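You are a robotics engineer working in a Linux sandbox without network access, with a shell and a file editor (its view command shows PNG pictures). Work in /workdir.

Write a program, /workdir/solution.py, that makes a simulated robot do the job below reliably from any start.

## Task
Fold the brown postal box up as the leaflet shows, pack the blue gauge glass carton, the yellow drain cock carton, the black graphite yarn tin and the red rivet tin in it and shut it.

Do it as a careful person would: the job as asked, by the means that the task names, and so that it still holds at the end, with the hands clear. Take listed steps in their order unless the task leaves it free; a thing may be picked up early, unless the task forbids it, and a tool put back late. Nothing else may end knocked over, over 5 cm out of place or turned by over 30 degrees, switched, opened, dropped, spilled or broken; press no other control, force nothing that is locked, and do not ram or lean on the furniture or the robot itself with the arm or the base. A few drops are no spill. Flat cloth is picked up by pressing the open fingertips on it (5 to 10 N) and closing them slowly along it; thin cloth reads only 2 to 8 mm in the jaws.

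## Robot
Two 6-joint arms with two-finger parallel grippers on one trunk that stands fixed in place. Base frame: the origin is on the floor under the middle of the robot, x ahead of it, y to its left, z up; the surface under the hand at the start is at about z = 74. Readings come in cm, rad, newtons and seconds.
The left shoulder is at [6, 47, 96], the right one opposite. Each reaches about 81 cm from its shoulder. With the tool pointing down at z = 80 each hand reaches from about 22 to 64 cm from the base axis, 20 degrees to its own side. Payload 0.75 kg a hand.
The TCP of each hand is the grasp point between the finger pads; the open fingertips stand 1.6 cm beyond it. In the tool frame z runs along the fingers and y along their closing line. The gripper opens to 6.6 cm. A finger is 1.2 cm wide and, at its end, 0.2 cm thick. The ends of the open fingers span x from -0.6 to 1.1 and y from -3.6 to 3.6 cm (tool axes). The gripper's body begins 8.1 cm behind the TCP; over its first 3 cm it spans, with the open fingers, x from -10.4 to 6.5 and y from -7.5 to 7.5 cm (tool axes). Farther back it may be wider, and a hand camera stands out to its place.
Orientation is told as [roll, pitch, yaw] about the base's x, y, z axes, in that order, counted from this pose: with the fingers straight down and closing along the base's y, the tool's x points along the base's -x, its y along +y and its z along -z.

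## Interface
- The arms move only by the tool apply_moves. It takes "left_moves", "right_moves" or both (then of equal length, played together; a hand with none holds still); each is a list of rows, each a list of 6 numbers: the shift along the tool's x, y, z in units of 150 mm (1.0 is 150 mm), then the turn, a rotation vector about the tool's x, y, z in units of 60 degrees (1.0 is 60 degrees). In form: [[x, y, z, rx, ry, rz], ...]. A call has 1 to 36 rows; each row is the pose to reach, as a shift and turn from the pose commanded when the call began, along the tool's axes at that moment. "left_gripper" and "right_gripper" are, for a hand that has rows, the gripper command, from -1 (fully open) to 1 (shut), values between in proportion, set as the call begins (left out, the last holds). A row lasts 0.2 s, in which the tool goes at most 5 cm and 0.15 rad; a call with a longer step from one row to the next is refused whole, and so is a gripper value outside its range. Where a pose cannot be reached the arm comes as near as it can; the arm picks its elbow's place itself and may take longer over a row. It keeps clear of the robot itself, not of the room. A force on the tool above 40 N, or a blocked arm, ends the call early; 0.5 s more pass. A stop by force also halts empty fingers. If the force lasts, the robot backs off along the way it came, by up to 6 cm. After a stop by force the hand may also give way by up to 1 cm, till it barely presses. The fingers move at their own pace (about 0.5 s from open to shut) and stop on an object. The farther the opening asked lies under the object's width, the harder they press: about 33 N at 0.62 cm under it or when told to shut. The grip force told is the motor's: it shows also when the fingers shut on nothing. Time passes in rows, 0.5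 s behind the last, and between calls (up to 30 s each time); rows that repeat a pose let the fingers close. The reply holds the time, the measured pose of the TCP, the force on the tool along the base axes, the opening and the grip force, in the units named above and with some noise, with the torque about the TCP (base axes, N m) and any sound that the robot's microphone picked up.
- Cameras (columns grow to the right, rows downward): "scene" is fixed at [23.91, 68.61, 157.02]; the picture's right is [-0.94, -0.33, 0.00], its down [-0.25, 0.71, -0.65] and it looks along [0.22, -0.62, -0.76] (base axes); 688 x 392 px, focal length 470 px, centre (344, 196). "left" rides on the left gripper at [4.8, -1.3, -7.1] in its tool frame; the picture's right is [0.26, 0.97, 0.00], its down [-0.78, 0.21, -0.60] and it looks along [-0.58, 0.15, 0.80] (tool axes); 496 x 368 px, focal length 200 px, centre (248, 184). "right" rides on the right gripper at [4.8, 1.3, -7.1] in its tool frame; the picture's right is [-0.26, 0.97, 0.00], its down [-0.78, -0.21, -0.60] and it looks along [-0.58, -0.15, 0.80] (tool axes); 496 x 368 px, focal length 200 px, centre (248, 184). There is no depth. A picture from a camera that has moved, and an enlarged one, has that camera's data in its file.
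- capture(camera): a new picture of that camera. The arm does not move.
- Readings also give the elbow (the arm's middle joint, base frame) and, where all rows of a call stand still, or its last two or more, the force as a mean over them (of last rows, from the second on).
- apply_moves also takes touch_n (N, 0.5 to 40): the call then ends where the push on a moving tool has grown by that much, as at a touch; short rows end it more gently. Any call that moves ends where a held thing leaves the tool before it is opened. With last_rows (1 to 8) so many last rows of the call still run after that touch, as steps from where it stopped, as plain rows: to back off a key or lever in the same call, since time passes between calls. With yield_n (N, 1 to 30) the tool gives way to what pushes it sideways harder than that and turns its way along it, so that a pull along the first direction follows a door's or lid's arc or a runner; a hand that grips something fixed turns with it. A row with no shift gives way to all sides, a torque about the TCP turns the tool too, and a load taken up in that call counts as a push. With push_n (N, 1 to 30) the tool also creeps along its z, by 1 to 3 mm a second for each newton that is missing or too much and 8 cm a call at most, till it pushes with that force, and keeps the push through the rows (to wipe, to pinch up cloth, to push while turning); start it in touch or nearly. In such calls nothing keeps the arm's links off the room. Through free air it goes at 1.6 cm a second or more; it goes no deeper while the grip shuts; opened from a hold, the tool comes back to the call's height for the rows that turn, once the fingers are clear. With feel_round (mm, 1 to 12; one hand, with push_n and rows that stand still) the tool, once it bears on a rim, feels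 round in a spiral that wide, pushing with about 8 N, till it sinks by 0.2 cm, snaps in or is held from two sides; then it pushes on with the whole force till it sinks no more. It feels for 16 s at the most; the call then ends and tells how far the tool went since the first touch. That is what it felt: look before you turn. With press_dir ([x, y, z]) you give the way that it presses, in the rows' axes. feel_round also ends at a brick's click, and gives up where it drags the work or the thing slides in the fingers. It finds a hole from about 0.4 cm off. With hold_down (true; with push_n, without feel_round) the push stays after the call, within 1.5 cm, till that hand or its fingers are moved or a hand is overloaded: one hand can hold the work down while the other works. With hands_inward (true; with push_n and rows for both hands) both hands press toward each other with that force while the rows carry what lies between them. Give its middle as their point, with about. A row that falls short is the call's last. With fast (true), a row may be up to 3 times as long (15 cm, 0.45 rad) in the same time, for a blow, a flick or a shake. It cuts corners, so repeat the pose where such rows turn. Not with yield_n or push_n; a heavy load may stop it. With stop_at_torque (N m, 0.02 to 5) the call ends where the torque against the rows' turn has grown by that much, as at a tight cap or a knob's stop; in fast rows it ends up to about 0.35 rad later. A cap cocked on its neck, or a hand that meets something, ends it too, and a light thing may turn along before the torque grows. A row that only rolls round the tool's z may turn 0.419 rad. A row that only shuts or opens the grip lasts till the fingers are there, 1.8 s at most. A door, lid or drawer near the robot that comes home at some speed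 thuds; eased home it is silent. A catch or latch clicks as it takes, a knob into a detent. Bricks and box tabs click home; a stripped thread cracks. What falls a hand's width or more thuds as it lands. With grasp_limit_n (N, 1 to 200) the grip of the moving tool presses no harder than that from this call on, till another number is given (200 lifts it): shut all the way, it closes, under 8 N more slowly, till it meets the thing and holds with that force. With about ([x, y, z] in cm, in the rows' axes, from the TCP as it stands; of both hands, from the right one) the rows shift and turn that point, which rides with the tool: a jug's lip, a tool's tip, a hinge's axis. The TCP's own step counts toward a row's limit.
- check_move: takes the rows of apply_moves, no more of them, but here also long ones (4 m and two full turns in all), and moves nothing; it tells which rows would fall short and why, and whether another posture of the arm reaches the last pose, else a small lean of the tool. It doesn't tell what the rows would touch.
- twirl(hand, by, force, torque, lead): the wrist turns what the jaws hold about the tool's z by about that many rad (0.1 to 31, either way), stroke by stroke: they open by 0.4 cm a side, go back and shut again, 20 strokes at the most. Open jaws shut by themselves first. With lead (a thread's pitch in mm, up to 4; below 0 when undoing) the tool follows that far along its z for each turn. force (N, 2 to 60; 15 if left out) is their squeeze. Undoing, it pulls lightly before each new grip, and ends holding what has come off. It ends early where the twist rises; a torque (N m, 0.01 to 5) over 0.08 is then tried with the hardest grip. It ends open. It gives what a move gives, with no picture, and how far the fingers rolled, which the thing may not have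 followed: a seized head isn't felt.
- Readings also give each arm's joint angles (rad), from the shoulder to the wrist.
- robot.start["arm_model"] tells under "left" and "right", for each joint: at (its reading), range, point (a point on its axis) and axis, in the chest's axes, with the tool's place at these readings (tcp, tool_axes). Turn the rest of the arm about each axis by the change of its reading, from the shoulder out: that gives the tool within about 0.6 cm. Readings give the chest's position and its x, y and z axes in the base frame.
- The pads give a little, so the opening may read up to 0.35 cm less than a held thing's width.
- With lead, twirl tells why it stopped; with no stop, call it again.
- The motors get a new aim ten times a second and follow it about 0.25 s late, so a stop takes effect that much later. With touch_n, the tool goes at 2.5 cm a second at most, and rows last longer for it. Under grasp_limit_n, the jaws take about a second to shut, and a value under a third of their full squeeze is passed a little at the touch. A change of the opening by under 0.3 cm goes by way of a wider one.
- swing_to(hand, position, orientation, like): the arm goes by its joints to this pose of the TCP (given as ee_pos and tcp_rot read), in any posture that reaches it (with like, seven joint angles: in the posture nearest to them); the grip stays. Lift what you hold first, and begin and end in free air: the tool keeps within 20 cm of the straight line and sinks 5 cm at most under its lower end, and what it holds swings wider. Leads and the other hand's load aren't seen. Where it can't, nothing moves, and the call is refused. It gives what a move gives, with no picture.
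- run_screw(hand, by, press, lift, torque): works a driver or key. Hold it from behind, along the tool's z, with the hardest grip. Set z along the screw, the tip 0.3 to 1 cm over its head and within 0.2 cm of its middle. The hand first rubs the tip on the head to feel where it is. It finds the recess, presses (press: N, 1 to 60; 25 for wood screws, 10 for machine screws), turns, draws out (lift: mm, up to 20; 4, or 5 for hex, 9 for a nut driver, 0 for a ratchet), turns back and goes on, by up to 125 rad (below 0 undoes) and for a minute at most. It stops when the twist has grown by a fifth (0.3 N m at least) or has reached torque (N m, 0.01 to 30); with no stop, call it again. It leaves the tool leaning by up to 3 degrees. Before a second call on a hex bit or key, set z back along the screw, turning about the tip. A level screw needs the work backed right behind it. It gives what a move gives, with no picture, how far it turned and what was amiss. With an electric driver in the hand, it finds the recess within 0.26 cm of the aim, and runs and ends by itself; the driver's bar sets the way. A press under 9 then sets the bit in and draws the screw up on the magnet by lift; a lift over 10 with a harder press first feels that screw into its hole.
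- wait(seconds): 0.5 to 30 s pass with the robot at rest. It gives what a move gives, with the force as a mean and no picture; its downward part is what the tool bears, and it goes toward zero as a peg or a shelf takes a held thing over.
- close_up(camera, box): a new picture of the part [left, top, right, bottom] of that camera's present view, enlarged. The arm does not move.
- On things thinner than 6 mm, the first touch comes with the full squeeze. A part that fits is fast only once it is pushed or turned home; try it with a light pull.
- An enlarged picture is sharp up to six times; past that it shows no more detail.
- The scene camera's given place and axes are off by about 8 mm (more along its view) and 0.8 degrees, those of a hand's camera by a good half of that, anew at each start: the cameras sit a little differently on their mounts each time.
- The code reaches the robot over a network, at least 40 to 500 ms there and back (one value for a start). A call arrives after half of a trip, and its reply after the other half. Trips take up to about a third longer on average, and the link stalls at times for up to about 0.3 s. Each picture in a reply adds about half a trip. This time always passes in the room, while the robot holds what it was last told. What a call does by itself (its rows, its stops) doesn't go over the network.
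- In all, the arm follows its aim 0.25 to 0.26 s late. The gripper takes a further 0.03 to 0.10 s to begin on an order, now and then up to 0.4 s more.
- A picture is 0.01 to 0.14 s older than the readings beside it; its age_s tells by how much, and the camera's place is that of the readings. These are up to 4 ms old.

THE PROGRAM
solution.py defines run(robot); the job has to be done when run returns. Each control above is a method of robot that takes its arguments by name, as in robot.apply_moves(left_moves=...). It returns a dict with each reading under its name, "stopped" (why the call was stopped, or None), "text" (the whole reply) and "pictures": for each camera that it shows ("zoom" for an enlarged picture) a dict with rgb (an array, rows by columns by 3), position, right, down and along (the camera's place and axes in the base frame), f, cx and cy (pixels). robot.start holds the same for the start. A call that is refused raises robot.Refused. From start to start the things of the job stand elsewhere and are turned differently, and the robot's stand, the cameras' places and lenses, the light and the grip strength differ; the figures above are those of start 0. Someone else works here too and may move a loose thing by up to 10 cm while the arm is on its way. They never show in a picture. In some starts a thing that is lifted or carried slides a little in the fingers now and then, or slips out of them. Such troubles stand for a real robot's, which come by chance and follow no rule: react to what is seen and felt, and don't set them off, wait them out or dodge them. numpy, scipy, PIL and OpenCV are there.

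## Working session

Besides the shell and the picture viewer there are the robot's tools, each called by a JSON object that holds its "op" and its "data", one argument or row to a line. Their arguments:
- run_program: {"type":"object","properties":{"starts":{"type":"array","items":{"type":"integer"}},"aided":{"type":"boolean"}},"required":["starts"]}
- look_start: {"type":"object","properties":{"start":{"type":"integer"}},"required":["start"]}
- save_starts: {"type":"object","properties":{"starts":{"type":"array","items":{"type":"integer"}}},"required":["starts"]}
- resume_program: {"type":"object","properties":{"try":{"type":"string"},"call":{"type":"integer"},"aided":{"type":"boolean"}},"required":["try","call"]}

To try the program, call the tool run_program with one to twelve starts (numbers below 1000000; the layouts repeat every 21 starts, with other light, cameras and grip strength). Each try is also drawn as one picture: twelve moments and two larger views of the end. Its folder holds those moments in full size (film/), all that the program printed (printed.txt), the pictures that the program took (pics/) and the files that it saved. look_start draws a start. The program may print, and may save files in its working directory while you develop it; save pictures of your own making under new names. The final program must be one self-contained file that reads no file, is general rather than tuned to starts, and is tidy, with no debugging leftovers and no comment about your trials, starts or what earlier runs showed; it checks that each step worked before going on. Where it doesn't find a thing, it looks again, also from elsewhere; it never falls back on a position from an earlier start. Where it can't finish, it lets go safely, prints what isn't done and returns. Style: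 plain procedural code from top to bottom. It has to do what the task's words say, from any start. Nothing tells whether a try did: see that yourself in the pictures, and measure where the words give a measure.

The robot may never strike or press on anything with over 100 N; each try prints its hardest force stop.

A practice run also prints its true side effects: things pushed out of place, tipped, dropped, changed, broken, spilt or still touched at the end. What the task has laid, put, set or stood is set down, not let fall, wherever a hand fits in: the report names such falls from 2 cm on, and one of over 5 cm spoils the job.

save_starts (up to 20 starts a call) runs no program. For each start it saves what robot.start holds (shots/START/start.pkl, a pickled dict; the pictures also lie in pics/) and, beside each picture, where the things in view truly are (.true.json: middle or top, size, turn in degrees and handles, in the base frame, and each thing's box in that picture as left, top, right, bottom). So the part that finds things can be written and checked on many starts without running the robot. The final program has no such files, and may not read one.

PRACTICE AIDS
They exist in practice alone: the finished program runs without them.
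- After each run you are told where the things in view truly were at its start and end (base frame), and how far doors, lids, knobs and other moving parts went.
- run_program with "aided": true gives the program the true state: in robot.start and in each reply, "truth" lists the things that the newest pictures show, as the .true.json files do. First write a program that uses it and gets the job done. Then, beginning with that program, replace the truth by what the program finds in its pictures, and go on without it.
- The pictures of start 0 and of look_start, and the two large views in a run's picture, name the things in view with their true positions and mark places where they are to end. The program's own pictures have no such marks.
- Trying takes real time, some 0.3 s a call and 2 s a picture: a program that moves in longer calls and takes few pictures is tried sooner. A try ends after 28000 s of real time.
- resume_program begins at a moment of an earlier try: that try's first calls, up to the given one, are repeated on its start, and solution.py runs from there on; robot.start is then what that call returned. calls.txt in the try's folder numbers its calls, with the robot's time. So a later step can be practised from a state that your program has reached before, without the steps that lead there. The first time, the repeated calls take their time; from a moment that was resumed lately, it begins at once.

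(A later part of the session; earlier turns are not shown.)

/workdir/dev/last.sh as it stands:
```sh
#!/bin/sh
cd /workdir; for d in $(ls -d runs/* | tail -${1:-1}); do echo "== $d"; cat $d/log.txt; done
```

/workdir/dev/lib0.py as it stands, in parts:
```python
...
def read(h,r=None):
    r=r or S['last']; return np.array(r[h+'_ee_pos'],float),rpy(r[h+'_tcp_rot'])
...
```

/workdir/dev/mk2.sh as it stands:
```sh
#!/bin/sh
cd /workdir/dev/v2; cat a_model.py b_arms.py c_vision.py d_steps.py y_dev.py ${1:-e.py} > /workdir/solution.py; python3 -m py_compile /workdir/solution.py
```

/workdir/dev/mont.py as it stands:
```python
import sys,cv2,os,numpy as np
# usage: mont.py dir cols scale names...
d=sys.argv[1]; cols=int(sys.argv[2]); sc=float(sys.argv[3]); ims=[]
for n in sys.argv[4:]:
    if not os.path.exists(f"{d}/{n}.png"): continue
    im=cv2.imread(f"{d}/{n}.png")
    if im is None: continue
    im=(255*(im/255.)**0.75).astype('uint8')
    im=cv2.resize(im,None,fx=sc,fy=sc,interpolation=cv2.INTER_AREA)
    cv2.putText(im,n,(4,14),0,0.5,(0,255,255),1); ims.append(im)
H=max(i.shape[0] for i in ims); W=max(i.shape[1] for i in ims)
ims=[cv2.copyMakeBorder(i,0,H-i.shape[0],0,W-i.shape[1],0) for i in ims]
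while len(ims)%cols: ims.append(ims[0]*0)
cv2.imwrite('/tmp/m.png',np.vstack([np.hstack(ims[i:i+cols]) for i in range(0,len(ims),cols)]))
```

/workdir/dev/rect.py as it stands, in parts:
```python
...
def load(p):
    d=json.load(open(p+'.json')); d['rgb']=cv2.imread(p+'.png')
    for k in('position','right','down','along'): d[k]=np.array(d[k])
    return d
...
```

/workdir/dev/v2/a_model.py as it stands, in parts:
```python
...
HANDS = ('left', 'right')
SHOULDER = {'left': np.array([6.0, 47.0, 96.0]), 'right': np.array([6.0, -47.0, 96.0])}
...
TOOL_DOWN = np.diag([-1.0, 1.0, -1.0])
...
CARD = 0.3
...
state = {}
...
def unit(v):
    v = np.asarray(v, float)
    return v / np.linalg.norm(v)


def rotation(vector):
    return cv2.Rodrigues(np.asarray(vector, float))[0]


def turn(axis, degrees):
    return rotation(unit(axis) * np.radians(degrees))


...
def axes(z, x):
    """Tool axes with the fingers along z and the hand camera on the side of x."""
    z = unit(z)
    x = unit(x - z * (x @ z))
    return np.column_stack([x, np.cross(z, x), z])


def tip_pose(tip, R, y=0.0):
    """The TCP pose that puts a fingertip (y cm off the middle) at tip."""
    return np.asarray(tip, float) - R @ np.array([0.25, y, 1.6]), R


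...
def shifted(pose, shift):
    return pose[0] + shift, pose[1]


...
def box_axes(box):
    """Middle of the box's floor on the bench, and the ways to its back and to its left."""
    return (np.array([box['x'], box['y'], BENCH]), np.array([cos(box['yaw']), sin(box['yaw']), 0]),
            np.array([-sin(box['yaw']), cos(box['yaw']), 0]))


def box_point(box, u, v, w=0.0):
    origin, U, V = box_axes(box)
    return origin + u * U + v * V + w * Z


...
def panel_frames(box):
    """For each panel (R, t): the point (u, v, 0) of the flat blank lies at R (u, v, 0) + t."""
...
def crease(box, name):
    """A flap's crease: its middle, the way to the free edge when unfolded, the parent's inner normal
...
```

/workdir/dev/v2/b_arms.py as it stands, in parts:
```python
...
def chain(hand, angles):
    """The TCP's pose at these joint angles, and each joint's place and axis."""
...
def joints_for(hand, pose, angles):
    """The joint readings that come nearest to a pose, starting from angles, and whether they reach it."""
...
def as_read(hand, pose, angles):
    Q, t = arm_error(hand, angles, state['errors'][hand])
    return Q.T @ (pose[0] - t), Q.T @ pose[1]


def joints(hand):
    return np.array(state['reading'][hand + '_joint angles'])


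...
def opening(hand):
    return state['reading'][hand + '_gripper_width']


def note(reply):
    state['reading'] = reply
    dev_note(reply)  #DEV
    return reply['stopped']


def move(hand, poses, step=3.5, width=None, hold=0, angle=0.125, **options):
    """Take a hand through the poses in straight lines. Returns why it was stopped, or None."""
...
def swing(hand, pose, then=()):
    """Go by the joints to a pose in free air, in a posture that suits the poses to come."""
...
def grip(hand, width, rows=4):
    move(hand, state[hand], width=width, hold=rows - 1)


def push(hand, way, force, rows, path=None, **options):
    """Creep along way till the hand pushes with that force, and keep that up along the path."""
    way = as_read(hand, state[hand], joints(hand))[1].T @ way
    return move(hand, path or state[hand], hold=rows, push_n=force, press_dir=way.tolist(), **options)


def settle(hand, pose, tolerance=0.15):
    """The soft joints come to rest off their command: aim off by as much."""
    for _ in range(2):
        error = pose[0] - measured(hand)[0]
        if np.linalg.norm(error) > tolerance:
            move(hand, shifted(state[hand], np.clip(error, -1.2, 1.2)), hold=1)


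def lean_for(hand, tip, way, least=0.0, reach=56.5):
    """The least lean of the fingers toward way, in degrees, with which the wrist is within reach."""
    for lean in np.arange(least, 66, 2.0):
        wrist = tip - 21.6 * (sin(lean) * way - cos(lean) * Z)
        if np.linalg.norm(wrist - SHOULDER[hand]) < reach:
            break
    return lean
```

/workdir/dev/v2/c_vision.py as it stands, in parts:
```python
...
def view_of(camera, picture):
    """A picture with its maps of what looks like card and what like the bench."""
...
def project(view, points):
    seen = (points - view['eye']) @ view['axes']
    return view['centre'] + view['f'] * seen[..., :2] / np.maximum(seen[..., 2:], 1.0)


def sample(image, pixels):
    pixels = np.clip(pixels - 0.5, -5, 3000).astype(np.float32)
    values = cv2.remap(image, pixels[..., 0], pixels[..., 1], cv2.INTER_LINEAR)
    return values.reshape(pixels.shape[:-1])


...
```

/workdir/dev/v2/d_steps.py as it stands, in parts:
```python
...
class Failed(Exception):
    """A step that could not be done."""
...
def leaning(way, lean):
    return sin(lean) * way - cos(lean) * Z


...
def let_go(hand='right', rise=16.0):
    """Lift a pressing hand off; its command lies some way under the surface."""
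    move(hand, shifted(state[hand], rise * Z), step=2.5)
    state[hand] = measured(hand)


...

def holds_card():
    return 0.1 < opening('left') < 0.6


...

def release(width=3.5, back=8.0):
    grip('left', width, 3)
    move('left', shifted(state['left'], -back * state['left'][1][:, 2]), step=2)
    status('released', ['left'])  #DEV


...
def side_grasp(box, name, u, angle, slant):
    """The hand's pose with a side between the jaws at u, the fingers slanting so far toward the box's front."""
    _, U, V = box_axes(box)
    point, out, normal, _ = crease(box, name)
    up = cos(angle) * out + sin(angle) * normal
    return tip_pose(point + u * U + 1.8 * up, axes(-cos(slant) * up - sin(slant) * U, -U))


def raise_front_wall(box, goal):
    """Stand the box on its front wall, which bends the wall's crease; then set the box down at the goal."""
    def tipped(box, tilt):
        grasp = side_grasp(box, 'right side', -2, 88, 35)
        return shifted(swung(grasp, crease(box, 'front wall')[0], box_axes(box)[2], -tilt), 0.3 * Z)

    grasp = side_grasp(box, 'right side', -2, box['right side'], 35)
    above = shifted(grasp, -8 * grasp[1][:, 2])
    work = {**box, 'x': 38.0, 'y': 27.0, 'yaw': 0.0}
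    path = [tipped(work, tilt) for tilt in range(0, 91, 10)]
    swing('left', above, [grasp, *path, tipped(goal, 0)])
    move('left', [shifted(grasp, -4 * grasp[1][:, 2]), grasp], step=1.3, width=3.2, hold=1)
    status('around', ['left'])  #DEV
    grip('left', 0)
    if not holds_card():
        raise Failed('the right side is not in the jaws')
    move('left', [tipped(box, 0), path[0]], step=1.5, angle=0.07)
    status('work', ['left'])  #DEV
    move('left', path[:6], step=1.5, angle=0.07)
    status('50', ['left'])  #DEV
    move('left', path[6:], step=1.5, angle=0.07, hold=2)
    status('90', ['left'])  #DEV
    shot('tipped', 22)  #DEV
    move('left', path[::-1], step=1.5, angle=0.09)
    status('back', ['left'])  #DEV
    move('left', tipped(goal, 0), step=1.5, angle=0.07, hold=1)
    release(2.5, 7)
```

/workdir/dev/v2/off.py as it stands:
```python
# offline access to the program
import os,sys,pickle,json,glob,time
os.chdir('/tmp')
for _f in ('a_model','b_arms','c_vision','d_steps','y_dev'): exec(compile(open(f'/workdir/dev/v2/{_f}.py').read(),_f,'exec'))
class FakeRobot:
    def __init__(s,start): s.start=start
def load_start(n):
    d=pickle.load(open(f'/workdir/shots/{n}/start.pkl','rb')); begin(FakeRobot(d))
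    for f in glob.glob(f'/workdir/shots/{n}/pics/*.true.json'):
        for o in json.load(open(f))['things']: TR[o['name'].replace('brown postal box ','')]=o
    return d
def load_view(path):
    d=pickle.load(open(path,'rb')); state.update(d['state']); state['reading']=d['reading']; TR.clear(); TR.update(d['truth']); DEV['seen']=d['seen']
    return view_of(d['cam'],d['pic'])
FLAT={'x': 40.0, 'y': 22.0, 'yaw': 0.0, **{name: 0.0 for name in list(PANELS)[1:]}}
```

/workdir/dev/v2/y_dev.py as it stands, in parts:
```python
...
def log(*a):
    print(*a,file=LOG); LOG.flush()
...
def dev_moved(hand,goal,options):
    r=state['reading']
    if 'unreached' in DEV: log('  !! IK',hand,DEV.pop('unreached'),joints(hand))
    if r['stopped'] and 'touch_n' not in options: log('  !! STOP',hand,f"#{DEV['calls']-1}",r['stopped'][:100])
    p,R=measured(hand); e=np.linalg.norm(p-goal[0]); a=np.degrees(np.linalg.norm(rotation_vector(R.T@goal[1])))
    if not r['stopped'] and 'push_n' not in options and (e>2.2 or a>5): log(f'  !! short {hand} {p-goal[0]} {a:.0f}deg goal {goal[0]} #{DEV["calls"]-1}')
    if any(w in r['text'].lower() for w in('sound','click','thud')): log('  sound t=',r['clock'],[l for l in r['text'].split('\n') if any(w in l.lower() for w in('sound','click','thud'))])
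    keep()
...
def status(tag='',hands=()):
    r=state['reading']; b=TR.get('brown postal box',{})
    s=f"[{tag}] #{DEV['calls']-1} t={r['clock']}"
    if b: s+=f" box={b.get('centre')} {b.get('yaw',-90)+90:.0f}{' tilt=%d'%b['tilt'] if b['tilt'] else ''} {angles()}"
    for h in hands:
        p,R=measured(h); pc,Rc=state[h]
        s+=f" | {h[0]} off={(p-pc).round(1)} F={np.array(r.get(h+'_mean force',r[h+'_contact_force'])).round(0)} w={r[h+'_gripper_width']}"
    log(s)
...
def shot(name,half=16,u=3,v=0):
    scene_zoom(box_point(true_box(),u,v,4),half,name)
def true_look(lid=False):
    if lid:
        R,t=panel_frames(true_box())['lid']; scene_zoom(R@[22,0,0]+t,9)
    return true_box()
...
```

View /tmp/m.png

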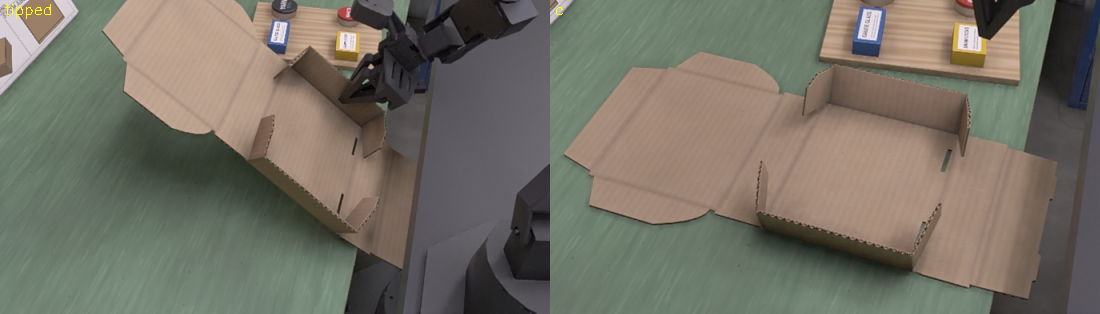

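```bash
cd /workdir; cat > /tmp/t2.py <<'E'
exec(open('/workdir/dev/v2/off.py').read())
tiles=[]
for n in range(20):
    d=load_start(n); v=view_of('scene',d['pictures']['scene'])
    xs=np.arange(8,40,0.1); ys=np.arange(-30,56,0.5)
    P=np.stack([*np.meshgrid(xs,ys),np.full((len(ys),len(xs)),74.0)],-1)
    g=sample(v['bench'],project(v,P))>0.5
    out=[]
    for lo,hi in((-30,-15),(-15,5),(5,25),(25,42),(42,56)):
        m=(ys>=lo)&(ys<hi); rows=[xs[np.argmax(np.convolve(r,np.ones(8),'same')>7.5)] for r in g[m] if r.sum()>20]
        out.append(np.percentile(rows,15) if rows else np.nan)
    print(n,np.array(out).round(1),d['chest position'],TR['brown postal box']['centre'])
print(d['text'][:1500])
E
python3 /tmp/t2.py; grep -rn "short" runs/*/printed.txt | head -5
```

```text
0 [16.4 16.7 17.  17.  32.1] [-0.0, 0.0, 96.0] [35.5, 17.5, 74.1]
1 [28.8 22.7 22.5 22.  21.9] [0.01, -0.01, 96.0] [38.4, 24.9, 74.1]
2 [29.4 23.7 23.7 23.7 23.5] [-0.01, -0.01, 95.99] [43.5, 25.7, 74.1]
3 [18.9 18.8 18.8 18.6 19.7] [-0.0, 0.01, 96.0] [35.9, 21.8, 74.1]
4 [18.3 18.3 18.3 18.1 18. ] [0.02, -0.0, 96.01] [35.3, 18.3, 74.1]
5 [19.6 18.5 18.6 18.5 18.8] [0.01, -0.0, 96.0] [37.1, 19.1, 74.1]
6 [19.6 19.6 19.8 20.1 20.3] [0.0, 0.01, 95.99] [42.1, 17.0, 74.1]
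7 [21.2 21.1 21.1 21.  21.9] [0.0, 0.0, 96.01] [39.8, 24.3, 74.1]
8 [17.8 17.9 18.  18.  35.5] [0.01, -0.0, 96.01] [39.8, 18.2, 74.1]
9 [21.  20.7 20.6 20.1 19.9] [-0.01, -0.0, 96.0] [38.3, 23.7, 74.1]
10 [16.2 16.4 22.1 22.  22.1] [0.01, -0.02, 95.99] [42.6, 28.2, 74.1]
11 [15.7 15.8 16.2 16.3 16.3] [-0.0, -0.01, 95.99] [34.5, 17.5, 74.1]
12 [17.8 18.1 23.6 23.7 23.7] [-0.01, 0.0, 96.0] [40.5, 23.7, 74.1]
13 [19.2 19.1 19.1 18.9 18.8] [-0.02, -0.01, 96.01] [38.2, 21.7, 74.1]
14 [16.9 17.  17.  17.1 28.7] [0.01, 0.01, 96.01] [35.3, 20.1, 74.1]
15 [16.9 17.1 23.4 23.2 23.2] [-0.01, -0.01, 96.03] [41.7, 19.9, 74.1]
16 [24.1 23.9 23.8 23.7 23.6] [0.0, 0.0, 96.01] [41.6, 20.6, 74.1]
17 [17.4 18.8 18.9 18.8 18.9] [0.0, -0.01, 96.0] [40.8, 22.4, 74.1]
18 [16.3 16.7 17.6 17.5 27.4] [0.0, 0.0, 95.99] [35.0, 19.5, 74.1]
19 [18.5 18.8 18.9 18.7 37. ] [-0.01, -0.0, 95.99] [35.9, 16.7, 74.1]
clock: 0.0
left_ee_pos: [33.0, 12.45, 100.2]
left_tcp_rot: [0.013, 0.011, -0.007]
left_contact_force: [0.4, -0.2, 0.7]
left_torque: [0.01, 0.03, 0.0]
left_gripper_width: 6.61
left_grip_force: 0.0
left_joint angles: [0.908, 0.291, 0.0, 1.375, 0.002, 1.492, 0.899]
left_elbow: [15.13, 35.82, 122.84]
right_ee_pos: [32.08, -14.78, 104.19]
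right_tcp_rot: [-0.012, 0.009, 0.005]
right_contact_force: [0.4, 0.0, -0.1]
right_torque: [0.04, 0.0, 0.01]
right_gripper_width: 6.6
right_grip_force: 0.1
right_joint angles: [0.89, 0.199, 0.0, 1.375, 0.0, 1.585, 0.885]
right_elbow: [13.18, -38.02, 124.22]
chest position: [-0.01, -0.0, 95.99]
chest axes: [[1.0, 0.0, 0.0], [0.0, 1.0, 0.0], [0.0, 0.0, 1.0]]
runs/004_start0/printed.txt:44:left hand would fall short: row 3 (row 3: joint 5 at its end (1 is at the shoulder); short by 63.7 cm and 0.0 rad; no clear posture reaches the last pose from here) dict_keys(['stopped', 'text', 'left hand would fall short', 'pictures'])
```

```bash
cd /workdir/dev/v2; python3 - <<'E'
s=open('d_steps.py').read()
s=s[:s.index('def raise_front_wall')]
s=s.replace('''def holds_card():
    return 0.1 < opening('left') < 0.6''','''def holds_card(hand='left'):
    return 0.1 < opening(hand) < 0.6''')
s=s.replace('''def release(width=3.5, back=8.0):
    grip('left', width, 3)
    move('left', shifted(state['left'], -back * state['left'][1][:, 2]), step=2)
    status('released', ['left'])  #DEV''','''def release(width=3.5, back=8.0, hand='left'):
    grip(hand, width, 3)
    move(hand, shifted(state[hand], -back * state[hand][1][:, 2]), step=2)
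    status('released', [hand])  #DEV''')
s+='''def take(hand, grasp, what, then=(), width=3.2):
    """Come along the fingers to the grasp and pinch the card there."""
    back = -grasp[1][:, 2]
    swing(hand, shifted(grasp, 9 * back), [grasp, *then])
    move(hand, shifted(grasp, 4 * back), step=2, width=width, hold=1)
    settle(hand, shifted(grasp, 4 * back))
    move(hand, shifted(state[hand], -4 * back), step=1.3, hold=1)
    status('around', [hand])  #DEV
    move(hand, grasp, width=0, hold=3)
    if not holds_card(hand):
        raise Failed(f'the {what} is not in the jaws')


def bend_front_wall(box, goal):
    """The right hand takes the right side and lifts the box, while the left holds the front wall down."""
    _, U, V = box_axes(goal)
    take('right', side_grasp(box, 'right side', 3, min(box['right side'], 70), -22), 'right side')
    grasp = side_grasp(goal, 'right side', 3, 72, -22)
    move('right', shifted(grasp, 0.6 * Z), step=1.2, hold=1)
    status('placed', ['right'])  #DEV
    press = tip_pose(box_point(goal, -9.6, 1.5, CARD), axes(leaning(U, 12), -U))
    swing('left', shifted(press, 10 * Z))
    move('left', shifted(press, 0.3 * Z), step=2, width=0, hold=1)
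    push('left', -Z, 14, 6, hold_down=True)
    status('pressed', HANDS)  #DEV
    hinge = crease(goal, 'front wall')[0]
    tip = grasp[0] + grasp[1] @ [0.25, 0, 1.6]
    path = [shifted(tip_pose(hinge + turn(V, -tilt) @ (tip - hinge), turn(V, -tilt / 4) @ grasp[1]), 0.6 * Z)
            for tilt in range(0, 56, 5)]
    move('right', path, step=1.5, hold=2)
    status('lifted', HANDS)  #DEV
    shot('tipped', 22)  #DEV
    move('right', path[::-1], step=2)
    let_go('left', 10)
    status('lowered', HANDS)  #DEV
    return goal


def roll_front_wall(box):
    """The right hand presses the box down; a finger of the left pushes the front wall up and rolls the inner
    wall over the ears; then the jaws squeeze both walls till the tabs drop into their slots."""
    _, U, V = box_axes(box)

    def on_inner_wall(angles, far):
        R, t = panel_frames({**box, **dict(zip(('front wall', 'wall top', 'inner wall'), angles))})['inner wall']
        return R @ [-13.14 - far, -1.0, -0.3] + t

    push('right', -Z, 16, 5, hold_down=True)
    upright = axes(-Z, -V)
    first = box['front wall']
    edge = [on_inner_wall(angles, 4.66) - 0.5 * U - 1.2 * Z
            for angles in ((first, 1, 1), (35, 4, 3), (50, 8, 6), (65, 15, 10))]
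    path = [tip_pose(tip, axes(leaning(U, lean), -V)) for tip, lean in zip(edge, (10, 8, 4, 0))]
    start = shifted(path[0], -1.2 * U)
    move('left', [shifted(start, 7 * Z), start], step=2, hold=1)
    status('behind', HANDS)  #DEV
    move('left', path, step=0.8, hold=1)
    status('up', HANDS)  #DEV
    over = [tip_pose(on_inner_wall(angles, 3.3), upright) for angles in ((80, 24, 19), (90, 32, 27), (92, 44, 40))]
    move('left', over, step=0.8, hold=1)
    status('over', HANDS)  #DEV
    shot('over')  #DEV
    side = np.sign(upright[:, 1] @ U)
    for width in (1.5, 3, 4.5):
        move('left', tip_pose(on_inner_wall((92, 45, 41), 3.3), upright, side * width / 2), width=width, hold=1)
    status('open', HANDS)  #DEV
    down = [tip_pose(on_inner_wall(angles, 3.3), upright, side * 2.25) for angles in ((92, 56, 52), (92, 66, 62), (92, 74, 70))]
    move('left', down, step=0.6, hold=1)
    status('down', HANDS)  #DEV
    shot('down')  #DEV
    move('left', tip_pose(box_point(box, -7.3, -1, 1.5), upright), step=0.4, width=2.6, hold=1)
    status('in', HANDS)  #DEV
    grip('left', 0)
    status('squeezed', HANDS)  #DEV
    release(3.5, 9)
'''
open('d_steps.py','w').write(s)
s=open('y_dev.py').read()
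s=s.replace("    if any(w in r['text']","    odd=[l for l in r['text'].split('\\n') if not l.startswith(('left_','right_','clock','chest'))]\n    if odd and odd!=DEV.get('odd'): log('  text',odd); DEV['odd']=odd\n    if 0 and any(w in r['text']")
open('y_dev.py','w').write(s)
E
cat > e.py <<'E'
RESUME='/workdir/runs/036_start10'
def body():
    box=true_look()
    box=bend_front_wall(box,{**box,'x':39.5,'y':19.2,'yaw':0})
    box=true_look()
    roll_front_wall(box)
    grip('right',3); let_go('right',14)
    shot('c'); status('end')
E
sh ../mk2.sh
```

```text
(no output)
```

{"op": "resume_program", "data": {
  "try": "036_start10",
  "call": 159,
  "aided": true
}}

```text
start 10: the program ran to its end; ended at 347 s after 31 calls; force stops 0; side effects: none; picture: runs/037_start10/film.png
truly, at the start (base frame, cm): brown postal box middle [42.6, 28.2, 74.1], turned -63.0 degrees; blue gauge glass carton middle [43.2, -1.3, 76.0], turned -82.0 degrees; brown postal box inside top [42.8, 28.2, 74.3], turned -63.0 degrees; yellow drain cock carton middle [31.6, -2.5, 76.0], turned -82.0 degrees; black graphite yarn tin middle [44.5, -10.4, 75.9], turned -82.0 degrees; red rivet tin middle [32.9, -11.6, 75.9], turned -82.0 degrees; order board middle [37.6, -5.9, 74.5], turned -82.0 degrees; brown postal box front wall middle [33.6, 23.6, 74.1], turned to -0.0 degrees (shut 90.0, open 0.0); brown postal box wall top middle [31.2, 22.3, 74.1], turned to -0.0 degrees (shut 90.0, open 0.0); brown postal box inner wall middle [28.8, 21.1, 74.1], turned to -0.0 degrees (shut 90.0, open 0.0); brown postal box right front ear middle [39.2, 12.3, 74.1], turned to -0.0 degrees (shut 90.0, open 0.0); brown postal box right side middle [48.3, 17.0,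 74.1], turned to 0.0 degrees (shut 90.0, open 0.0); brown postal box left front ear middle [27.8, 34.7, 74.1], turned to -0.0 degrees (shut 90.0, open 0.0); brown postal box left side middle [36.9, 39.4, 74.1], turned to 0.0 degrees (shut 90.0, open 0.0); brown postal box back wall middle [51.6, 32.7, 74.1], turned to -0.0 degrees (shut 90.0, open 0.0); brown postal box right back ear middle [57.2, 21.5, 74.1], turned to 0.0 degrees (shut 90.0, open 0.0)
truly, at the end (base frame, cm): brown postal box middle [38.7, 19.7, 74.1], turned -89.0 degrees; blue gauge glass carton middle [43.2, -1.3, 76.0], turned -82.0 degrees; brown postal box inside top [38.9, 19.7, 74.3], turned -89.0 degrees; yellow drain cock carton middle [31.6, -2.5, 76.0], turned -82.0 degrees; black graphite yarn tin middle [44.5, -10.4, 75.9], turned -82.0 degrees; red rivet tin middle [32.9, -11.6, 75.9], turned -82.0 degrees; brown postal box right side middle [38.9, 8.7, 76.4], turned to 69.9 degrees (shut 90.0, open 0.0); brown postal box right back ear middle [46.8, 11.4, 77.3], turned to 76.4 degrees (shut 90.0, open 0.0); brown postal box right front ear middle [30.9, 11.3, 77.4], turned to 77.4 degrees (shut 90.0, open 0.0); brown postal box left front ear middle [30.7, 28.1, 77.5], turned to 79.7 degrees (shut 90.0, open 0.0); brown postal box front wall middle [28.7, 19.5, 74.5], turned to 7.2 degrees (shut 90.0, open 0.0); order board middle [37.6, -5.9, 74.5], turned -82.0 degrees; brown postal box wall top middle [25.9, 19.5, 74.8], turned to 0.6 degrees (shut 90.0, open 0.0); brown postal box back wall middle [48.8, 19.9, 74.2], turned to 0.0 degrees (shut 90.0, open 0.0); brown postal box inner wall middle [23.3, 19.4, 75.2], turned to -0.0 degrees (shut 90.0, open 0.0); brown postal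 box right lid wing middle [58.9, 8.6, 74.2], turned to 1.2 degrees (shut 90.0, open 0.0)
truly, parts that move: brown postal box front wall turns from 90 (shut) to 0 (open) degrees: -0 at the start, -0 to 31.2 on the way, 7.2 at the end; brown postal box wall top turns from 90 (shut) to 0 (open) degrees: -0 at the start, -0.7 to 1.3 on the way, 0.6 at the end; brown postal box inner wall turns from 90 (shut) to 0 (open) degrees: -0 at the start, -0.9 to 0.6 on the way, -0 at the end; brown postal box right front ear turns from 90 (shut) to 0 (open) degrees: -0 at the start, -0 to 77.5 on the way, 77.4 at the end; brown postal box right side turns from 90 (shut) to 0 (open) degrees: 0 at the start, 0 to 87.7 on the way, 69.9 at the end; brown postal box left front ear turns from 90 (shut) to 0 (open) degrees: -0 at the start, -0 to 80.3 on the way, 79.7 at the end; brown postal box left side turns from 90 (shut) to 0 (open) degrees: 0 at the start, 0 to 65 on the way, 65 at the end; brown postal box back wall turns from 90 (shut) to 0 (open) degrees: -0 at the start, -1.4 to 0.4 on the way, 0 at the end
```

```bash
cd /workdir; sh dev/last.sh; python3 dev/mont.py $(ls -d runs/*|tail -1) 2 0.8 tipped over down c; tail -5 $(ls -d runs/*|tail -1)/calls.txt
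```

```text
== runs/037_start10
resumed 290.3 290.3
  text ["right joints allow a turn about the tool's z of: [1.571, -4.363]"]
  text ["right joints allow a turn about the tool's z of: [1.745, -4.363]"]
  text ["right joints allow a turn about the tool's z of: [1.571, -4.363]"]
  text ["right joints allow a turn about the tool's z of: [1.745, -4.363]"]
[around] #165 t=297.8 box=[37.5, 21.6, 74.2] -2 rs=73 lfe=80 rfe=77 rbe=77 | r off=[-0.3 -0.4 -1.1] F=[-10. -20.   4.] w=3.21
  text ["right joints allow a turn about the tool's z of: [1.745, -4.189]"]
[placed] #167 t=300.9 box=[37.8, 20.5, 74.1] 1 rs=70 lfe=80 rfe=77 rbe=76 | r off=[-1.7  1.3 -0.4] F=[ 7. 19.  3.] w=0.19
  text ["left joints allow a turn about the tool's z of: [2.443, -1.745]"]
[pressed] #170 t=306.6 box=[37.8, 20.4, 74.1] 1 ls=65 rs=70 lfe=80 rfe=77 rbe=76 | l off=[ 0.  -0.1  0.2] F=[-4.  3. 18.] w=0.01 | r off=[-1.6  1.2 -0.4] F=[ 5. 14.  3.] w=0.19
  !! short right [-0.   -0.74 -3.23] 3deg goal [35.84  8.   85.83] #171
  text ["right joints allow a turn about the tool's z of: [1.396, -4.712]"]
[lifted] #171 t=310.2 box=[36.3, 18.5, 78.1] -6 tilt=31 ls=65 rs=71 lfe=80 rfe=77 rbe=76 fw=31 | l off=[-0.3 -0.9  0.1] F=[-6.  1. 16.] w=0.01 | r off=[-0.  -0.7 -3.2] F=[ 10.  21. -12.] w=0.18
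  text ["right joints allow a turn about the tool's z of: [1.745, -4.189]"]
  text ["left joints allow a turn about the tool's z of: [4.189, -1.92]"]
[lowered] #174 t=315.6 box=[38.2, 19.7, 74.1] 0 ls=65 rs=72 lfe=80 rfe=77 rbe=76 fw=7 | l off=[0. 0. 0.] F=[ 1.  0. -6.] w=0.01 | r off=[-1.3  0.5 -0.3] F=[-10. -15.   8.] w=0.18
  text ["right joints allow a turn about the tool's z of: [1.745, -4.189]"]
  !! IK left [18.47 19.05 75.64] [ 1.27  0.13  0.    2.29 -0.29  0.65  2.97]
  !! short left [ 0.9  -0.38  7.47] 4deg goal [18.47 19.05 75.64] #176
  text ["left hand out of reach, approached as far as the arm can: row 13 (row 13: the arm would meet the robot's body; short by 0.4 cm and 0.052 rad)", "left joints allow a turn about the tool's z of: [0.0, 0.0]"]
[behind] #176 t=321.0 box=[38.6, 20.1, 74.1] 0 rs=71 lfe=80 rfe=77 rbe=76 fw=7 | l off=[ 0.9 -0.4  7.5] F=[  3. -10.  -4.] w=0.01 | r off=[-0.9  0.8 -0.4] F=[-7. -7. 16.] w=0.18
  !! IK left [20.82 19.04 78.48] [ 0.95  0.1   0.    1.94 -0.02  1.06  2.44]
  !! short left [ 0.47 -0.9   7.79] 4deg goal [27.59 19.   84.23] #177
  text ["left joints allow a turn about the tool's z of: [5.411, -0.524]"]
[up] #177 t=325.9 box=[38.6, 20.2, 74.1] 1 rs=71 lfe=80 rfe=77 rbe=76 fw=7 | l off=[ 0.5 -0.9  7.8] F=[-5.  7. -1.] w=0.01 | r off=[-0.8  0.9 -0.4] F=[-6. -6. 16.] w=0.18
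  !! short left [ 0.35 -1.14  8.02] 4deg goal [34.46 18.97 81.55] #178
  text ["left joints allow a turn about the tool's z of: [5.236, -0.698]"]
[over] #178 t=329.0 box=[38.7, 20.2, 74.1] 1 rs=71 lfe=80 rfe=77 rbe=76 fw=7 | l off=[ 0.4 -1.1  8. ] F=[-5.  6.  1.] w=0.01 | r off=[-0.7  0.9 -0.3] F=[-10. -13.  18.] w=0.18
  !! short left [ 0.83 -1.27  7.85] 4deg goal [33.73 18.97 81.43] #180
  !! short left [ 0.77 -1.3   7.3 ] 3deg goal [32.98 18.98 81.43] #181
  !! short left [ 0.75 -1.09  7.29] 4deg goal [32.23 18.98 81.43] #182
  text ["left joints allow a turn about the tool's z of: [5.411, -0.698]"]
[open] #182 t=332.9 box=[38.7, 20.3, 74.1] 1 rs=70 lfe=80 rfe=77 rbe=76 fw=7 | l off=[ 0.8 -1.1  7.3] F=[  9. -10.  -3.] w=4.49 | r off=[-0.7  1.  -0.4] F=[-7. -9. 17.] w=0.18
  !! short left [ 0.93 -1.22  8.24] 4deg goal [31.2  18.98 78.15] #183
[down] #183 t=335.4 box=[38.7, 20.3, 74.1] 1 rs=70 lfe=80 rfe=77 rbe=76 fw=7 | l off=[ 0.9 -1.2  8.2] F=[ 1. -1.  4.] w=4.49 | r off=[-0.7  1.  -0.4] F=[-6. -8. 17.] w=0.18
  !! short left [ 1.02 -1.24  8.31] 4deg goal [30.9  18.99 77.1 ] #185
[in] #185 t=337.3 box=[38.7, 20.3, 74.1] 1 ls=65 rs=70 lfe=80 rfe=77 rbe=76 fw=7 | l off=[ 1.  -1.2  8.3] F=[ 1. -1.  6.] w=2.59 | r off=[-0.7  1.  -0.4] F=[-6. -7. 16.] w=0.18
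  !! short left [ 0.97 -1.23  8.17] 4deg goal [30.9  18.99 77.1 ] #186
[squeezed] #186 t=339.1 box=[38.7, 20.3, 74.1] 1 ls=65 rs=70 lfe=80 rfe=77 rbe=76 fw=7 | l off=[ 1.  -1.2  8.2] F=[ 1. -1.  4.] w=0.03 | r off=[-0.7  1.  -0.4] F=[-6. -7. 16.] w=0.18
  !! short left [ 1.   -1.2   8.16] 4deg goal [30.9  18.99 77.1 ] #187
  !! short left [ 0.43 -0.67  6.95] 3deg goal [30.9  18.99 86.1 ] #188
[released] #188 t=342.8 box=[38.7, 20.3, 74.1] 1 rs=70 lfe=80 rfe=77 rbe=76 fw=7 | l off=[ 0.4 -0.7  7. ] F=[ 1. -1. -6.] w=3.49
  text ["right joints allow a turn about the tool's z of: [1.745, -4.189]"]
  !! short right [-0.46 -0.44 -5.04] 3deg goal [42.13  8.   91.96] #190
  text ["right joints allow a turn about the tool's z of: [1.92, -4.189]"]
[end] #191 t=346.5 box=[38.7, 19.7, 74.1] 1 rs=70 lfe=80 rfe=77 rbe=76 fw=7
186 341.1 s apply_moves
187 342.8 s apply_moves
188 344.6 s apply_moves
189 346.5 s apply_moves
190 346.7 s close_up
```

View /tmp/m.png

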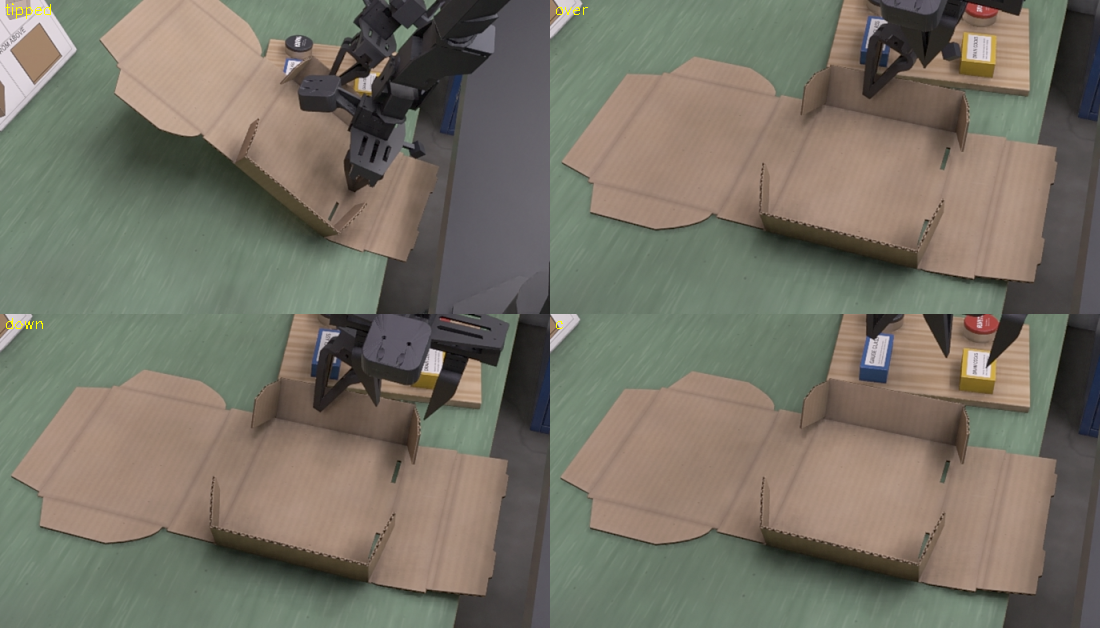

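```bash
cd /workdir/dev/v2; cat > e_fr.py <<'E'
RESUME=None
def body():
    rng=np.random.default_rng(1); data=[]
    for hand in HANDS:
        other='right' if hand=='left' else 'left'
        swing(other,(np.array([30.0,56.0 if other=='left' else -50,102.0]),TOOL_DOWN))
        for k in range(5):
            tip=np.array([rng.uniform(26,48),rng.uniform(5,40) if hand=='left' else rng.uniform(-20,14),rng.uniform(84,90)])
            way=unit((tip-SHOULDER[hand])*[1,1,0])
            pose=tip_pose(tip,axes(leaning(way,lean_for(hand,tip,way,least=rng.uniform(0,30),reach=52)),-way))
            swing(hand,pose); qd=joints_for(hand,as_read(hand,pose,joints(hand)),joints(hand))[0]
            data.append((hand,'swing',None,qd,joints(hand),state['reading'][hand+'_contact_force']))
            for j in range(7):
                q0=qd
                p=(pose[0]+rng.uniform(-3.5,3.5,3),rotation(rng.uniform(-.15,.15,3))@pose[1])
                move(hand,p,step=1.5,hold=1)
                qd=joints_for(hand,p,joints(hand))[0]
                data.append((hand,'move',q0,qd,joints(hand),state['reading'][hand+'_contact_force']))
                if j==3:
                    note(state['robot'].wait(seconds=2)); data.append((hand,'wait',q0,qd,joints(hand),state['reading'][hand+'_contact_force']))
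    pickle.dump(data,open('fr.pkl','wb'))
E
sed -i "s/if not l.startswith(('left_','right_','clock','chest'))/if not l.startswith(('left_','right_','clock','chest','left joints','right joints'))/" y_dev.py
sh ../mk2.sh e_fr.py
```

```text
(no output)
```

{"op": "run_program", "data": {
  "starts": [10,3]
}}

```text
start 10: the program ran to its end; ended at 166 s after 92 calls; force stops 0; side effects: none; picture: runs/038_start10/film.png
truly, at the start (base frame, cm): brown postal box middle [42.6, 28.2, 74.1], turned -63.0 degrees; blue gauge glass carton middle [43.2, -1.3, 76.0], turned -82.0 degrees; brown postal box inside top [42.8, 28.2, 74.3], turned -63.0 degrees; yellow drain cock carton middle [31.6, -2.5, 76.0], turned -82.0 degrees; black graphite yarn tin middle [44.5, -10.4, 75.9], turned -82.0 degrees; red rivet tin middle [32.9, -11.6, 75.9], turned -82.0 degrees; order board middle [37.6, -5.9, 74.5], turned -82.0 degrees; brown postal box front wall middle [33.6, 23.6, 74.1], turned to -0.0 degrees (shut 90.0, open 0.0); brown postal box wall top middle [31.2, 22.3, 74.1], turned to -0.0 degrees (shut 90.0, open 0.0); brown postal box inner wall middle [28.8, 21.1, 74.1], turned to -0.0 degrees (shut 90.0, open 0.0); brown postal box right front ear middle [39.2, 12.3, 74.1], turned to -0.0 degrees (shut 90.0, open 0.0); brown postal box right side middle [48.3, 17.0, 74.1], turned to 0.0 degrees (shut 90.0, open 0.0); brown postal box left front ear middle [27.8, 34.7, 74.1], turned to -0.0 degrees (shut 90.0, open 0.0); brown postal box left side middle [36.9, 39.4, 74.1], turned to 0.0 degrees (shut 90.0, open 0.0); brown postal box back wall middle [51.6, 32.7, 74.1], turned to -0.0 degrees (shut 90.0, open 0.0); brown postal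 box right back ear middle [57.2, 21.5, 74.1], turned to 0.0 degrees (shut 90.0, open 0.0)
truly, at the end (base frame, cm): brown postal box middle [42.6, 28.2, 74.1], turned -63.0 degrees; blue gauge glass carton middle [43.2, -1.3, 76.0], turned -82.0 degrees; brown postal box inside top [42.8, 28.2, 74.3], turned -63.0 degrees; yellow drain cock carton middle [31.6, -2.5, 76.0], turned -82.0 degrees; black graphite yarn tin middle [44.5, -10.4, 75.9], turned -82.0 degrees; red rivet tin middle [32.9, -11.6, 75.9], turned -82.0 degrees; order board middle [37.6, -5.9, 74.5], turned -82.0 degrees; brown postal box left side middle [36.9, 39.4, 74.1], turned to 0.0 degrees (shut 90.0, open 0.0); brown postal box left back ear middle [45.9, 43.9, 74.1], turned to 0.0 degrees (shut 90.0, open 0.0); brown postal box right front ear middle [39.2, 12.3, 74.1], turned to -0.0 degrees (shut 90.0, open 0.0); brown postal box left front ear middle [27.8, 34.7, 74.1], turned to -0.0 degrees (shut 90.0, open 0.0); brown postal box left lid wing middle [55.1, 47.5, 74.1], turned to 0.0 degrees (shut 90.0, open 0.0); brown postal box inner wall middle [28.8, 21.1, 74.1], turned to -0.0 degrees (shut 90.0, open 0.0); brown postal box wall top middle [31.2, 22.3, 74.1], turned to -0.0 degrees (shut 90.0, open 0.0); brown postal box back wall middle [51.6, 32.7, 74.1], turned to -0.0 degrees (shut 90.0, open 0.0); brown postal box right side middle [48.3, 17.0, 74.1], turned to 0.0 degrees (shut 90.0, open 0.0)
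truly, parts that move: brown postal box front wall turns from 90 (shut) to 0 (open) degrees: -0 at the start, -0 to -0 on the way, -0 at the end; brown postal box wall top turns from 90 (shut) to 0 (open) degrees: -0 at the start, -0 to -0 on the way, -0 at the end; brown postal box inner wall turns from 90 (shut) to 0 (open) degrees: -0 at the start, -0 to -0 on the way, -0 at the end; brown postal box right front ear turns from 90 (shut) to 0 (open) degrees: -0 at the start, -0 to -0 on the way, -0 at the end; brown postal box right side turns from 90 (shut) to 0 (open) degrees: 0 at the start, 0 to 0 on the way, 0 at the end; brown postal box left front ear turns from 90 (shut) to 0 (open) degrees: -0 at the start, -0 to -0 on the way, -0 at the end; brown postal box left side turns from 90 (shut) to 0 (open) degrees: 0 at the start, 0 to 0 on the way, 0 at the end; brown postal box back wall turns from 90 (shut) to 0 (open) degrees: -0 at the start, -0 to -0 on the way, -0 at the end

start 3: the program ran to its end; ended at 193 s after 92 calls; force stops 0; side effects: none; picture: runs/038_start3/film.png
truly, at the start (base frame, cm): brown postal box middle [35.9, 21.8, 74.1], turned -99.0 degrees; blue gauge glass carton middle [41.6, -2.4, 76.0], turned -89.0 degrees; brown postal box inside top [36.1, 21.7, 74.3], turned -99.0 degrees; yellow drain cock carton middle [29.9, -2.2, 76.0], turned -89.0 degrees; black graphite yarn tin middle [41.7, -11.6, 75.9], turned -89.0 degrees; red rivet tin middle [30.0, -11.4, 75.9], turned -89.0 degrees; order board middle [35.5, -6.3, 74.5], turned -89.0 degrees; brown postal box back wall middle [45.9, 20.2, 74.1], turned to -0.0 degrees (shut 90.0, open 0.0); brown postal box left side middle [37.8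, 34.2, 74.1], turned to 0.0 degrees (shut 90.0, open 0.0); brown postal box left back ear middle [47.7, 32.6, 74.1], turned to 0.0 degrees (shut 90.0, open 0.0); brown postal box front wall middle [25.9, 23.3, 74.1], turned to -0.0 degrees (shut 90.0, open 0.0); brown postal box right side middle [34.0, 9.3, 74.1], turned to 0.0 degrees (shut 90.0, open 0.0); brown postal box right back ear middle [43.9, 7.8, 74.1], turned to 0.0 degrees (shut 90.0, open 0.0); brown postal box wall top middle [23.2, 23.7, 74.1], turned to -0.0 degrees (shut 90.0, open 0.0); brown postal box lid middle [55.3, 18.8, 74.1], turned to -0.0 degrees (shut 90.0, open 0.0); brown postal box left front ear middle [27.7, 35.7, 74.1], turned to -0.0 degrees (shut 90.0, open 0.0)
truly, at the end (base frame, cm): brown postal box middle [35.9, 21.8, 74.1], turned -99.0 degrees; blue gauge glass carton middle [41.6, -2.4, 76.0], turned -89.0 degrees; brown postal box inside top [36.1, 21.7, 74.3], turned -99.0 degrees; yellow drain cock carton middle [29.9, -2.2, 76.0], turned -89.0 degrees; black graphite yarn tin middle [41.7, -11.6, 75.9], turned -89.0 degrees; red rivet tin middle [30.0, -11.4, 75.9], turned -89.0 degrees; order board middle [35.5, -6.3, 74.5], turned -89.0 degrees; brown postal box right side middle [34.0, 9.3, 74.1], turned to 0.0 degrees (shut 90.0, open 0.0); brown postal box right front ear middle [23.9, 10.9, 74.1], turned to -0.0 degrees (shut 90.0, open 0.0); brown postal box right back ear middle [43.9, 7.8, 74.1], turned to 0.0 degrees (shut 90.0, open 0.0); brown postal box left front ear middle [27.7, 35.7, 74.1], turned to -0.0 degrees (shut 90.0, open 0.0); brown postal box left side middle [37.8, 34.2, 74.1], turned to 0.0 degrees (shut 90.0, open 0.0); brown postal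 box right lid wing middle [53.8, 7.3, 74.1], turned to 0.0 degrees (shut 90.0, open 0.0); brown postal box left back ear middle [47.7, 32.6, 74.1], turned to 0.0 degrees (shut 90.0, open 0.0); brown postal box front wall middle [25.9, 23.3, 74.1], turned to -0.0 degrees (shut 90.0, open 0.0); brown postal box wall top middle [23.2, 23.7, 74.1], turned to -0.0 degrees (shut 90.0, open 0.0)
truly, parts that move: brown postal box back wall turns from 90 (shut) to 0 (open) degrees: -0 at the start, -0 to -0 on the way, -0 at the end; brown postal box left side turns from 90 (shut) to 0 (open) degrees: 0 at the start, 0 to 0 on the way, 0 at the end; brown postal box left back ear turns from 90 (shut) to 0 (open) degrees: 0 at the start, 0 to 0 on the way, 0 at the end; brown postal box front wall turns from 90 (shut) to 0 (open) degrees: -0 at the start, -0 to -0 on the way, -0 at the end; brown postal box right side turns from 90 (shut) to 0 (open) degrees: 0 at the start, 0 to 0 on the way, 0 at the end; brown postal box right back ear turns from 90 (shut) to 0 (open) degrees: 0 at the start, 0 to 0 on the way, 0 at the end; brown postal box wall top turns from 90 (shut) to 0 (open) degrees: -0 at the start, -0 to -0 on the way, -0 at the end; brown postal box lid turns from 90 (shut) to 0 (open) degrees: -0 at the start, -0 to -0 on the way, -0 at the end
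```

```bash
cd /workdir; sh dev/last.sh 2 | tail -8; cat > /tmp/t3.py <<'E'
import pickle,glob,numpy as np
np.set_printoptions(precision=1,suppress=True,linewidth=200)
exec(open('/workdir/dev/v2/off.py').read()); load_start(10)
for d in sorted(glob.glob('/workdir/runs/*'))[-2:]:
    data=pickle.load(open(d+'/fr.pkl','rb'))
    for hand in HANDS:
        D=[x for x in data if x[0]==hand and x[1]=='move']
        dq=np.array([x[3]-x[2] for x in D]); e=np.array([x[4]-x[3] for x in D])
        lev=[]
        for x in D:
            p,R,pts,ways=chain(hand,x[3]); lev.append([np.cross(ways[j],p-pts[j])[2] for j in range(7)])
        lev=np.array(lev)
        print(d[-12:],hand)
        for j in (0,1,3,4,5,6):
            m=np.abs(dq[:,j])>0.035
            A=np.column_stack([np.sign(dq[m,j]),np.ones(m.sum()),(lev[m,j]-lev[m,j].mean())/20,])
            c=np.linalg.lstsq(A,e[m,j],rcond=None)[0]
            print('  j',j,'n',m.sum(),'mrad: friction,mean,slope',c*1e3,'resid %.1f'%(np.std(A@c-e[m,j])*1e3),'raw %.1f'%(np.std(e[:,j])*1e3),'lever %.0f'%lev[m,j].mean())
        w=[(data[i][4]-data[i-1][4])*1e3 for i in range(len(data)) if data[i][0]==hand and data[i][1]=='wait']
        print('  wait change',np.abs(w).max(0))
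        print('  swing err',*[(x[4]-x[3])*1e3 for x in data if x[0]==hand and x[1]=='swing'][:3])
E
python3 /tmp/t3.py
```

```text
  !! short right [-0.26 -0.54 -2.47] 3deg goal [42.92  3.9  87.19] #60
  !! short right [-0.07 -0.4  -2.2 ] 2deg goal [36.52 -0.32 89.35] #82
  !! short right [-0.2  -0.54 -2.39] 3deg goal [34.81  0.18 91.19] #83
== runs/038_start3
  !! short right [-0.4  -0.13 -2.23] 2deg goal [45.72 -2.21 87.1 ] #58
  !! short right [-0.17 -0.42 -2.54] 2deg goal [42.92  3.9  87.19] #60
  !! short right [-0.2  -0.36 -2.19] 2deg goal [36.52 -0.32 89.35] #82
  !! short right [-0.25 -0.62 -2.38] 3deg goal [34.81  0.18 91.19] #83
/038_start10 left
  j 0 n 25 mrad: friction,mean,slope [-1.33  0.27  0.  ] resid 2.6 raw 2.9 lever 0
  j 1 n 25 mrad: friction,mean,slope [-10.73  12.6   -7.93] resid 4.4 raw 10.6 lever -39
  j 3 n 29 mrad: friction,mean,slope [-8.92  6.88  3.78] resid 4.3 raw 9.3 lever -30
  j 4 n 31 mrad: friction,mean,slope [  1.04  -0.32 -43.45] resid 7.5 raw 7.6 lever 0
  j 5 n 32 mrad: friction,mean,slope [ -4.     0.85 -12.57] resid 4.2 raw 6.0 lever -5
  j 6 n 31 mrad: friction,mean,slope [   -2.26     0.7  28883.61] resid 7.5 raw 9.7 lever 0
  wait change [2. 2. 0. 2. 2. 2. 0.]
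  swing err [ 3.19 19.77  0.   -2.33 -0.07  4.86  2.12] [-1.97  2.6   0.   12.27  8.22  6.89 -3.47] [ 0.75  6.22  0.   13.85  4.87 -2.92 -3.75]
/038_start10 right
  j 0 n 25 mrad: friction,mean,slope [-2.44 -0.88  0.  ] resid 2.3 raw 3.0 lever 0
  j 1 n 29 mrad: friction,mean,slope [-13.54  16.77  -9.41] resid 3.7 raw 13.5 lever -51
  j 3 n 25 mrad: friction,mean,slope [-9.58 10.79  4.89] resid 3.8 raw 9.0 lever -34
  j 4 n 30 mrad: friction,mean,slope [ -3.17  -0.11 -12.33] resid 4.6 raw 5.8 lever -0
  j 5 n 30 mrad: friction,mean,slope [-4.91 -1.28 -7.01] resid 4.2 raw 6.6 lever -7
  j 6 n 34 mrad: friction,mean,slope [    -2.87     -0.81 -21264.38] resid 5.2 raw 6.2 lever -0
  wait change [0. 2. 0. 2. 0. 1. 0.]
  swing err [-0.47  5.44  0.   12.3   0.1  11.99  2.6 ] [ 1.04  7.78  0.   14.52 -8.88  1.1   7.66] [-0.96 34.82  0.   -2.36 -5.14 -5.39 -1.22]
s/038_start3 left
  j 0 n 25 mrad: friction,mean,slope [-3.13 -0.64  0.  ] resid 2.5 raw 3.5 lever 0
  j 1 n 25 mrad: friction,mean,slope [-10.73  12.58  -9.33] resid 3.0 raw 10.4 lever -39
  j 3 n 29 mrad: friction,mean,slope [-7.04  7.    4.91] resid 2.9 raw 7.6 lever -30
  j 4 n 31 mrad: friction,mean,slope [ -1.16   1.41 -36.81] resid 5.9 raw 6.6 lever 0
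  j 5 n 32 mrad: friction,mean,slope [ -2.63   1.12 -12.77] resid 3.8 raw 4.9 lever -5
  j 6 n 31 mrad: friction,mean,slope [    -2.53     -2.25 -36751.18] resid 7.7 raw 7.9 lever 0
  wait change [1. 2. 0. 2. 2. 2. 0.]
  swing err [ 1.65 19.01  0.   -2.49  8.56  7.9  -5.8 ] [-0.31  1.92  0.   16.25 -1.52  2.73  7.2 ] [ 1.29  5.66  0.   15.35 -1.94 -2.72  3.77]
s/038_start3 right
  j 0 n 25 mrad: friction,mean,slope [-1.95 -0.22  0.  ] resid 2.0 raw 2.9 lever 0
  j 1 n 29 mrad: friction,mean,slope [-14.08  19.15  -8.2 ] resid 3.4 raw 13.7 lever -51
  j 3 n 25 mrad: friction,mean,slope [-10.04   7.95   3.11] resid 4.0 raw 9.6 lever -34
  j 4 n 30 mrad: friction,mean,slope [-8.72  0.22 37.24] resid 6.8 raw 8.9 lever -0
  j 5 n 30 mrad: friction,mean,slope [ -2.65  -0.26 -10.94] resid 3.7 raw 5.1 lever -7
  j 6 n 34 mrad: friction,mean,slope [   -5.67    -0.07 21509.96] resid 6.8 raw 8.5 lever -0
  wait change [2. 2. 0. 5. 5. 3. 5.]
  swing err [-0.7   5.26  0.   18.21  2.33  2.47 -1.56] [-0.1   5.75  0.   20.46 -4.76 -4.62  2.67] [-0.96 36.95  0.   -2.03 -8.89 -4.63  5.9 ]
```

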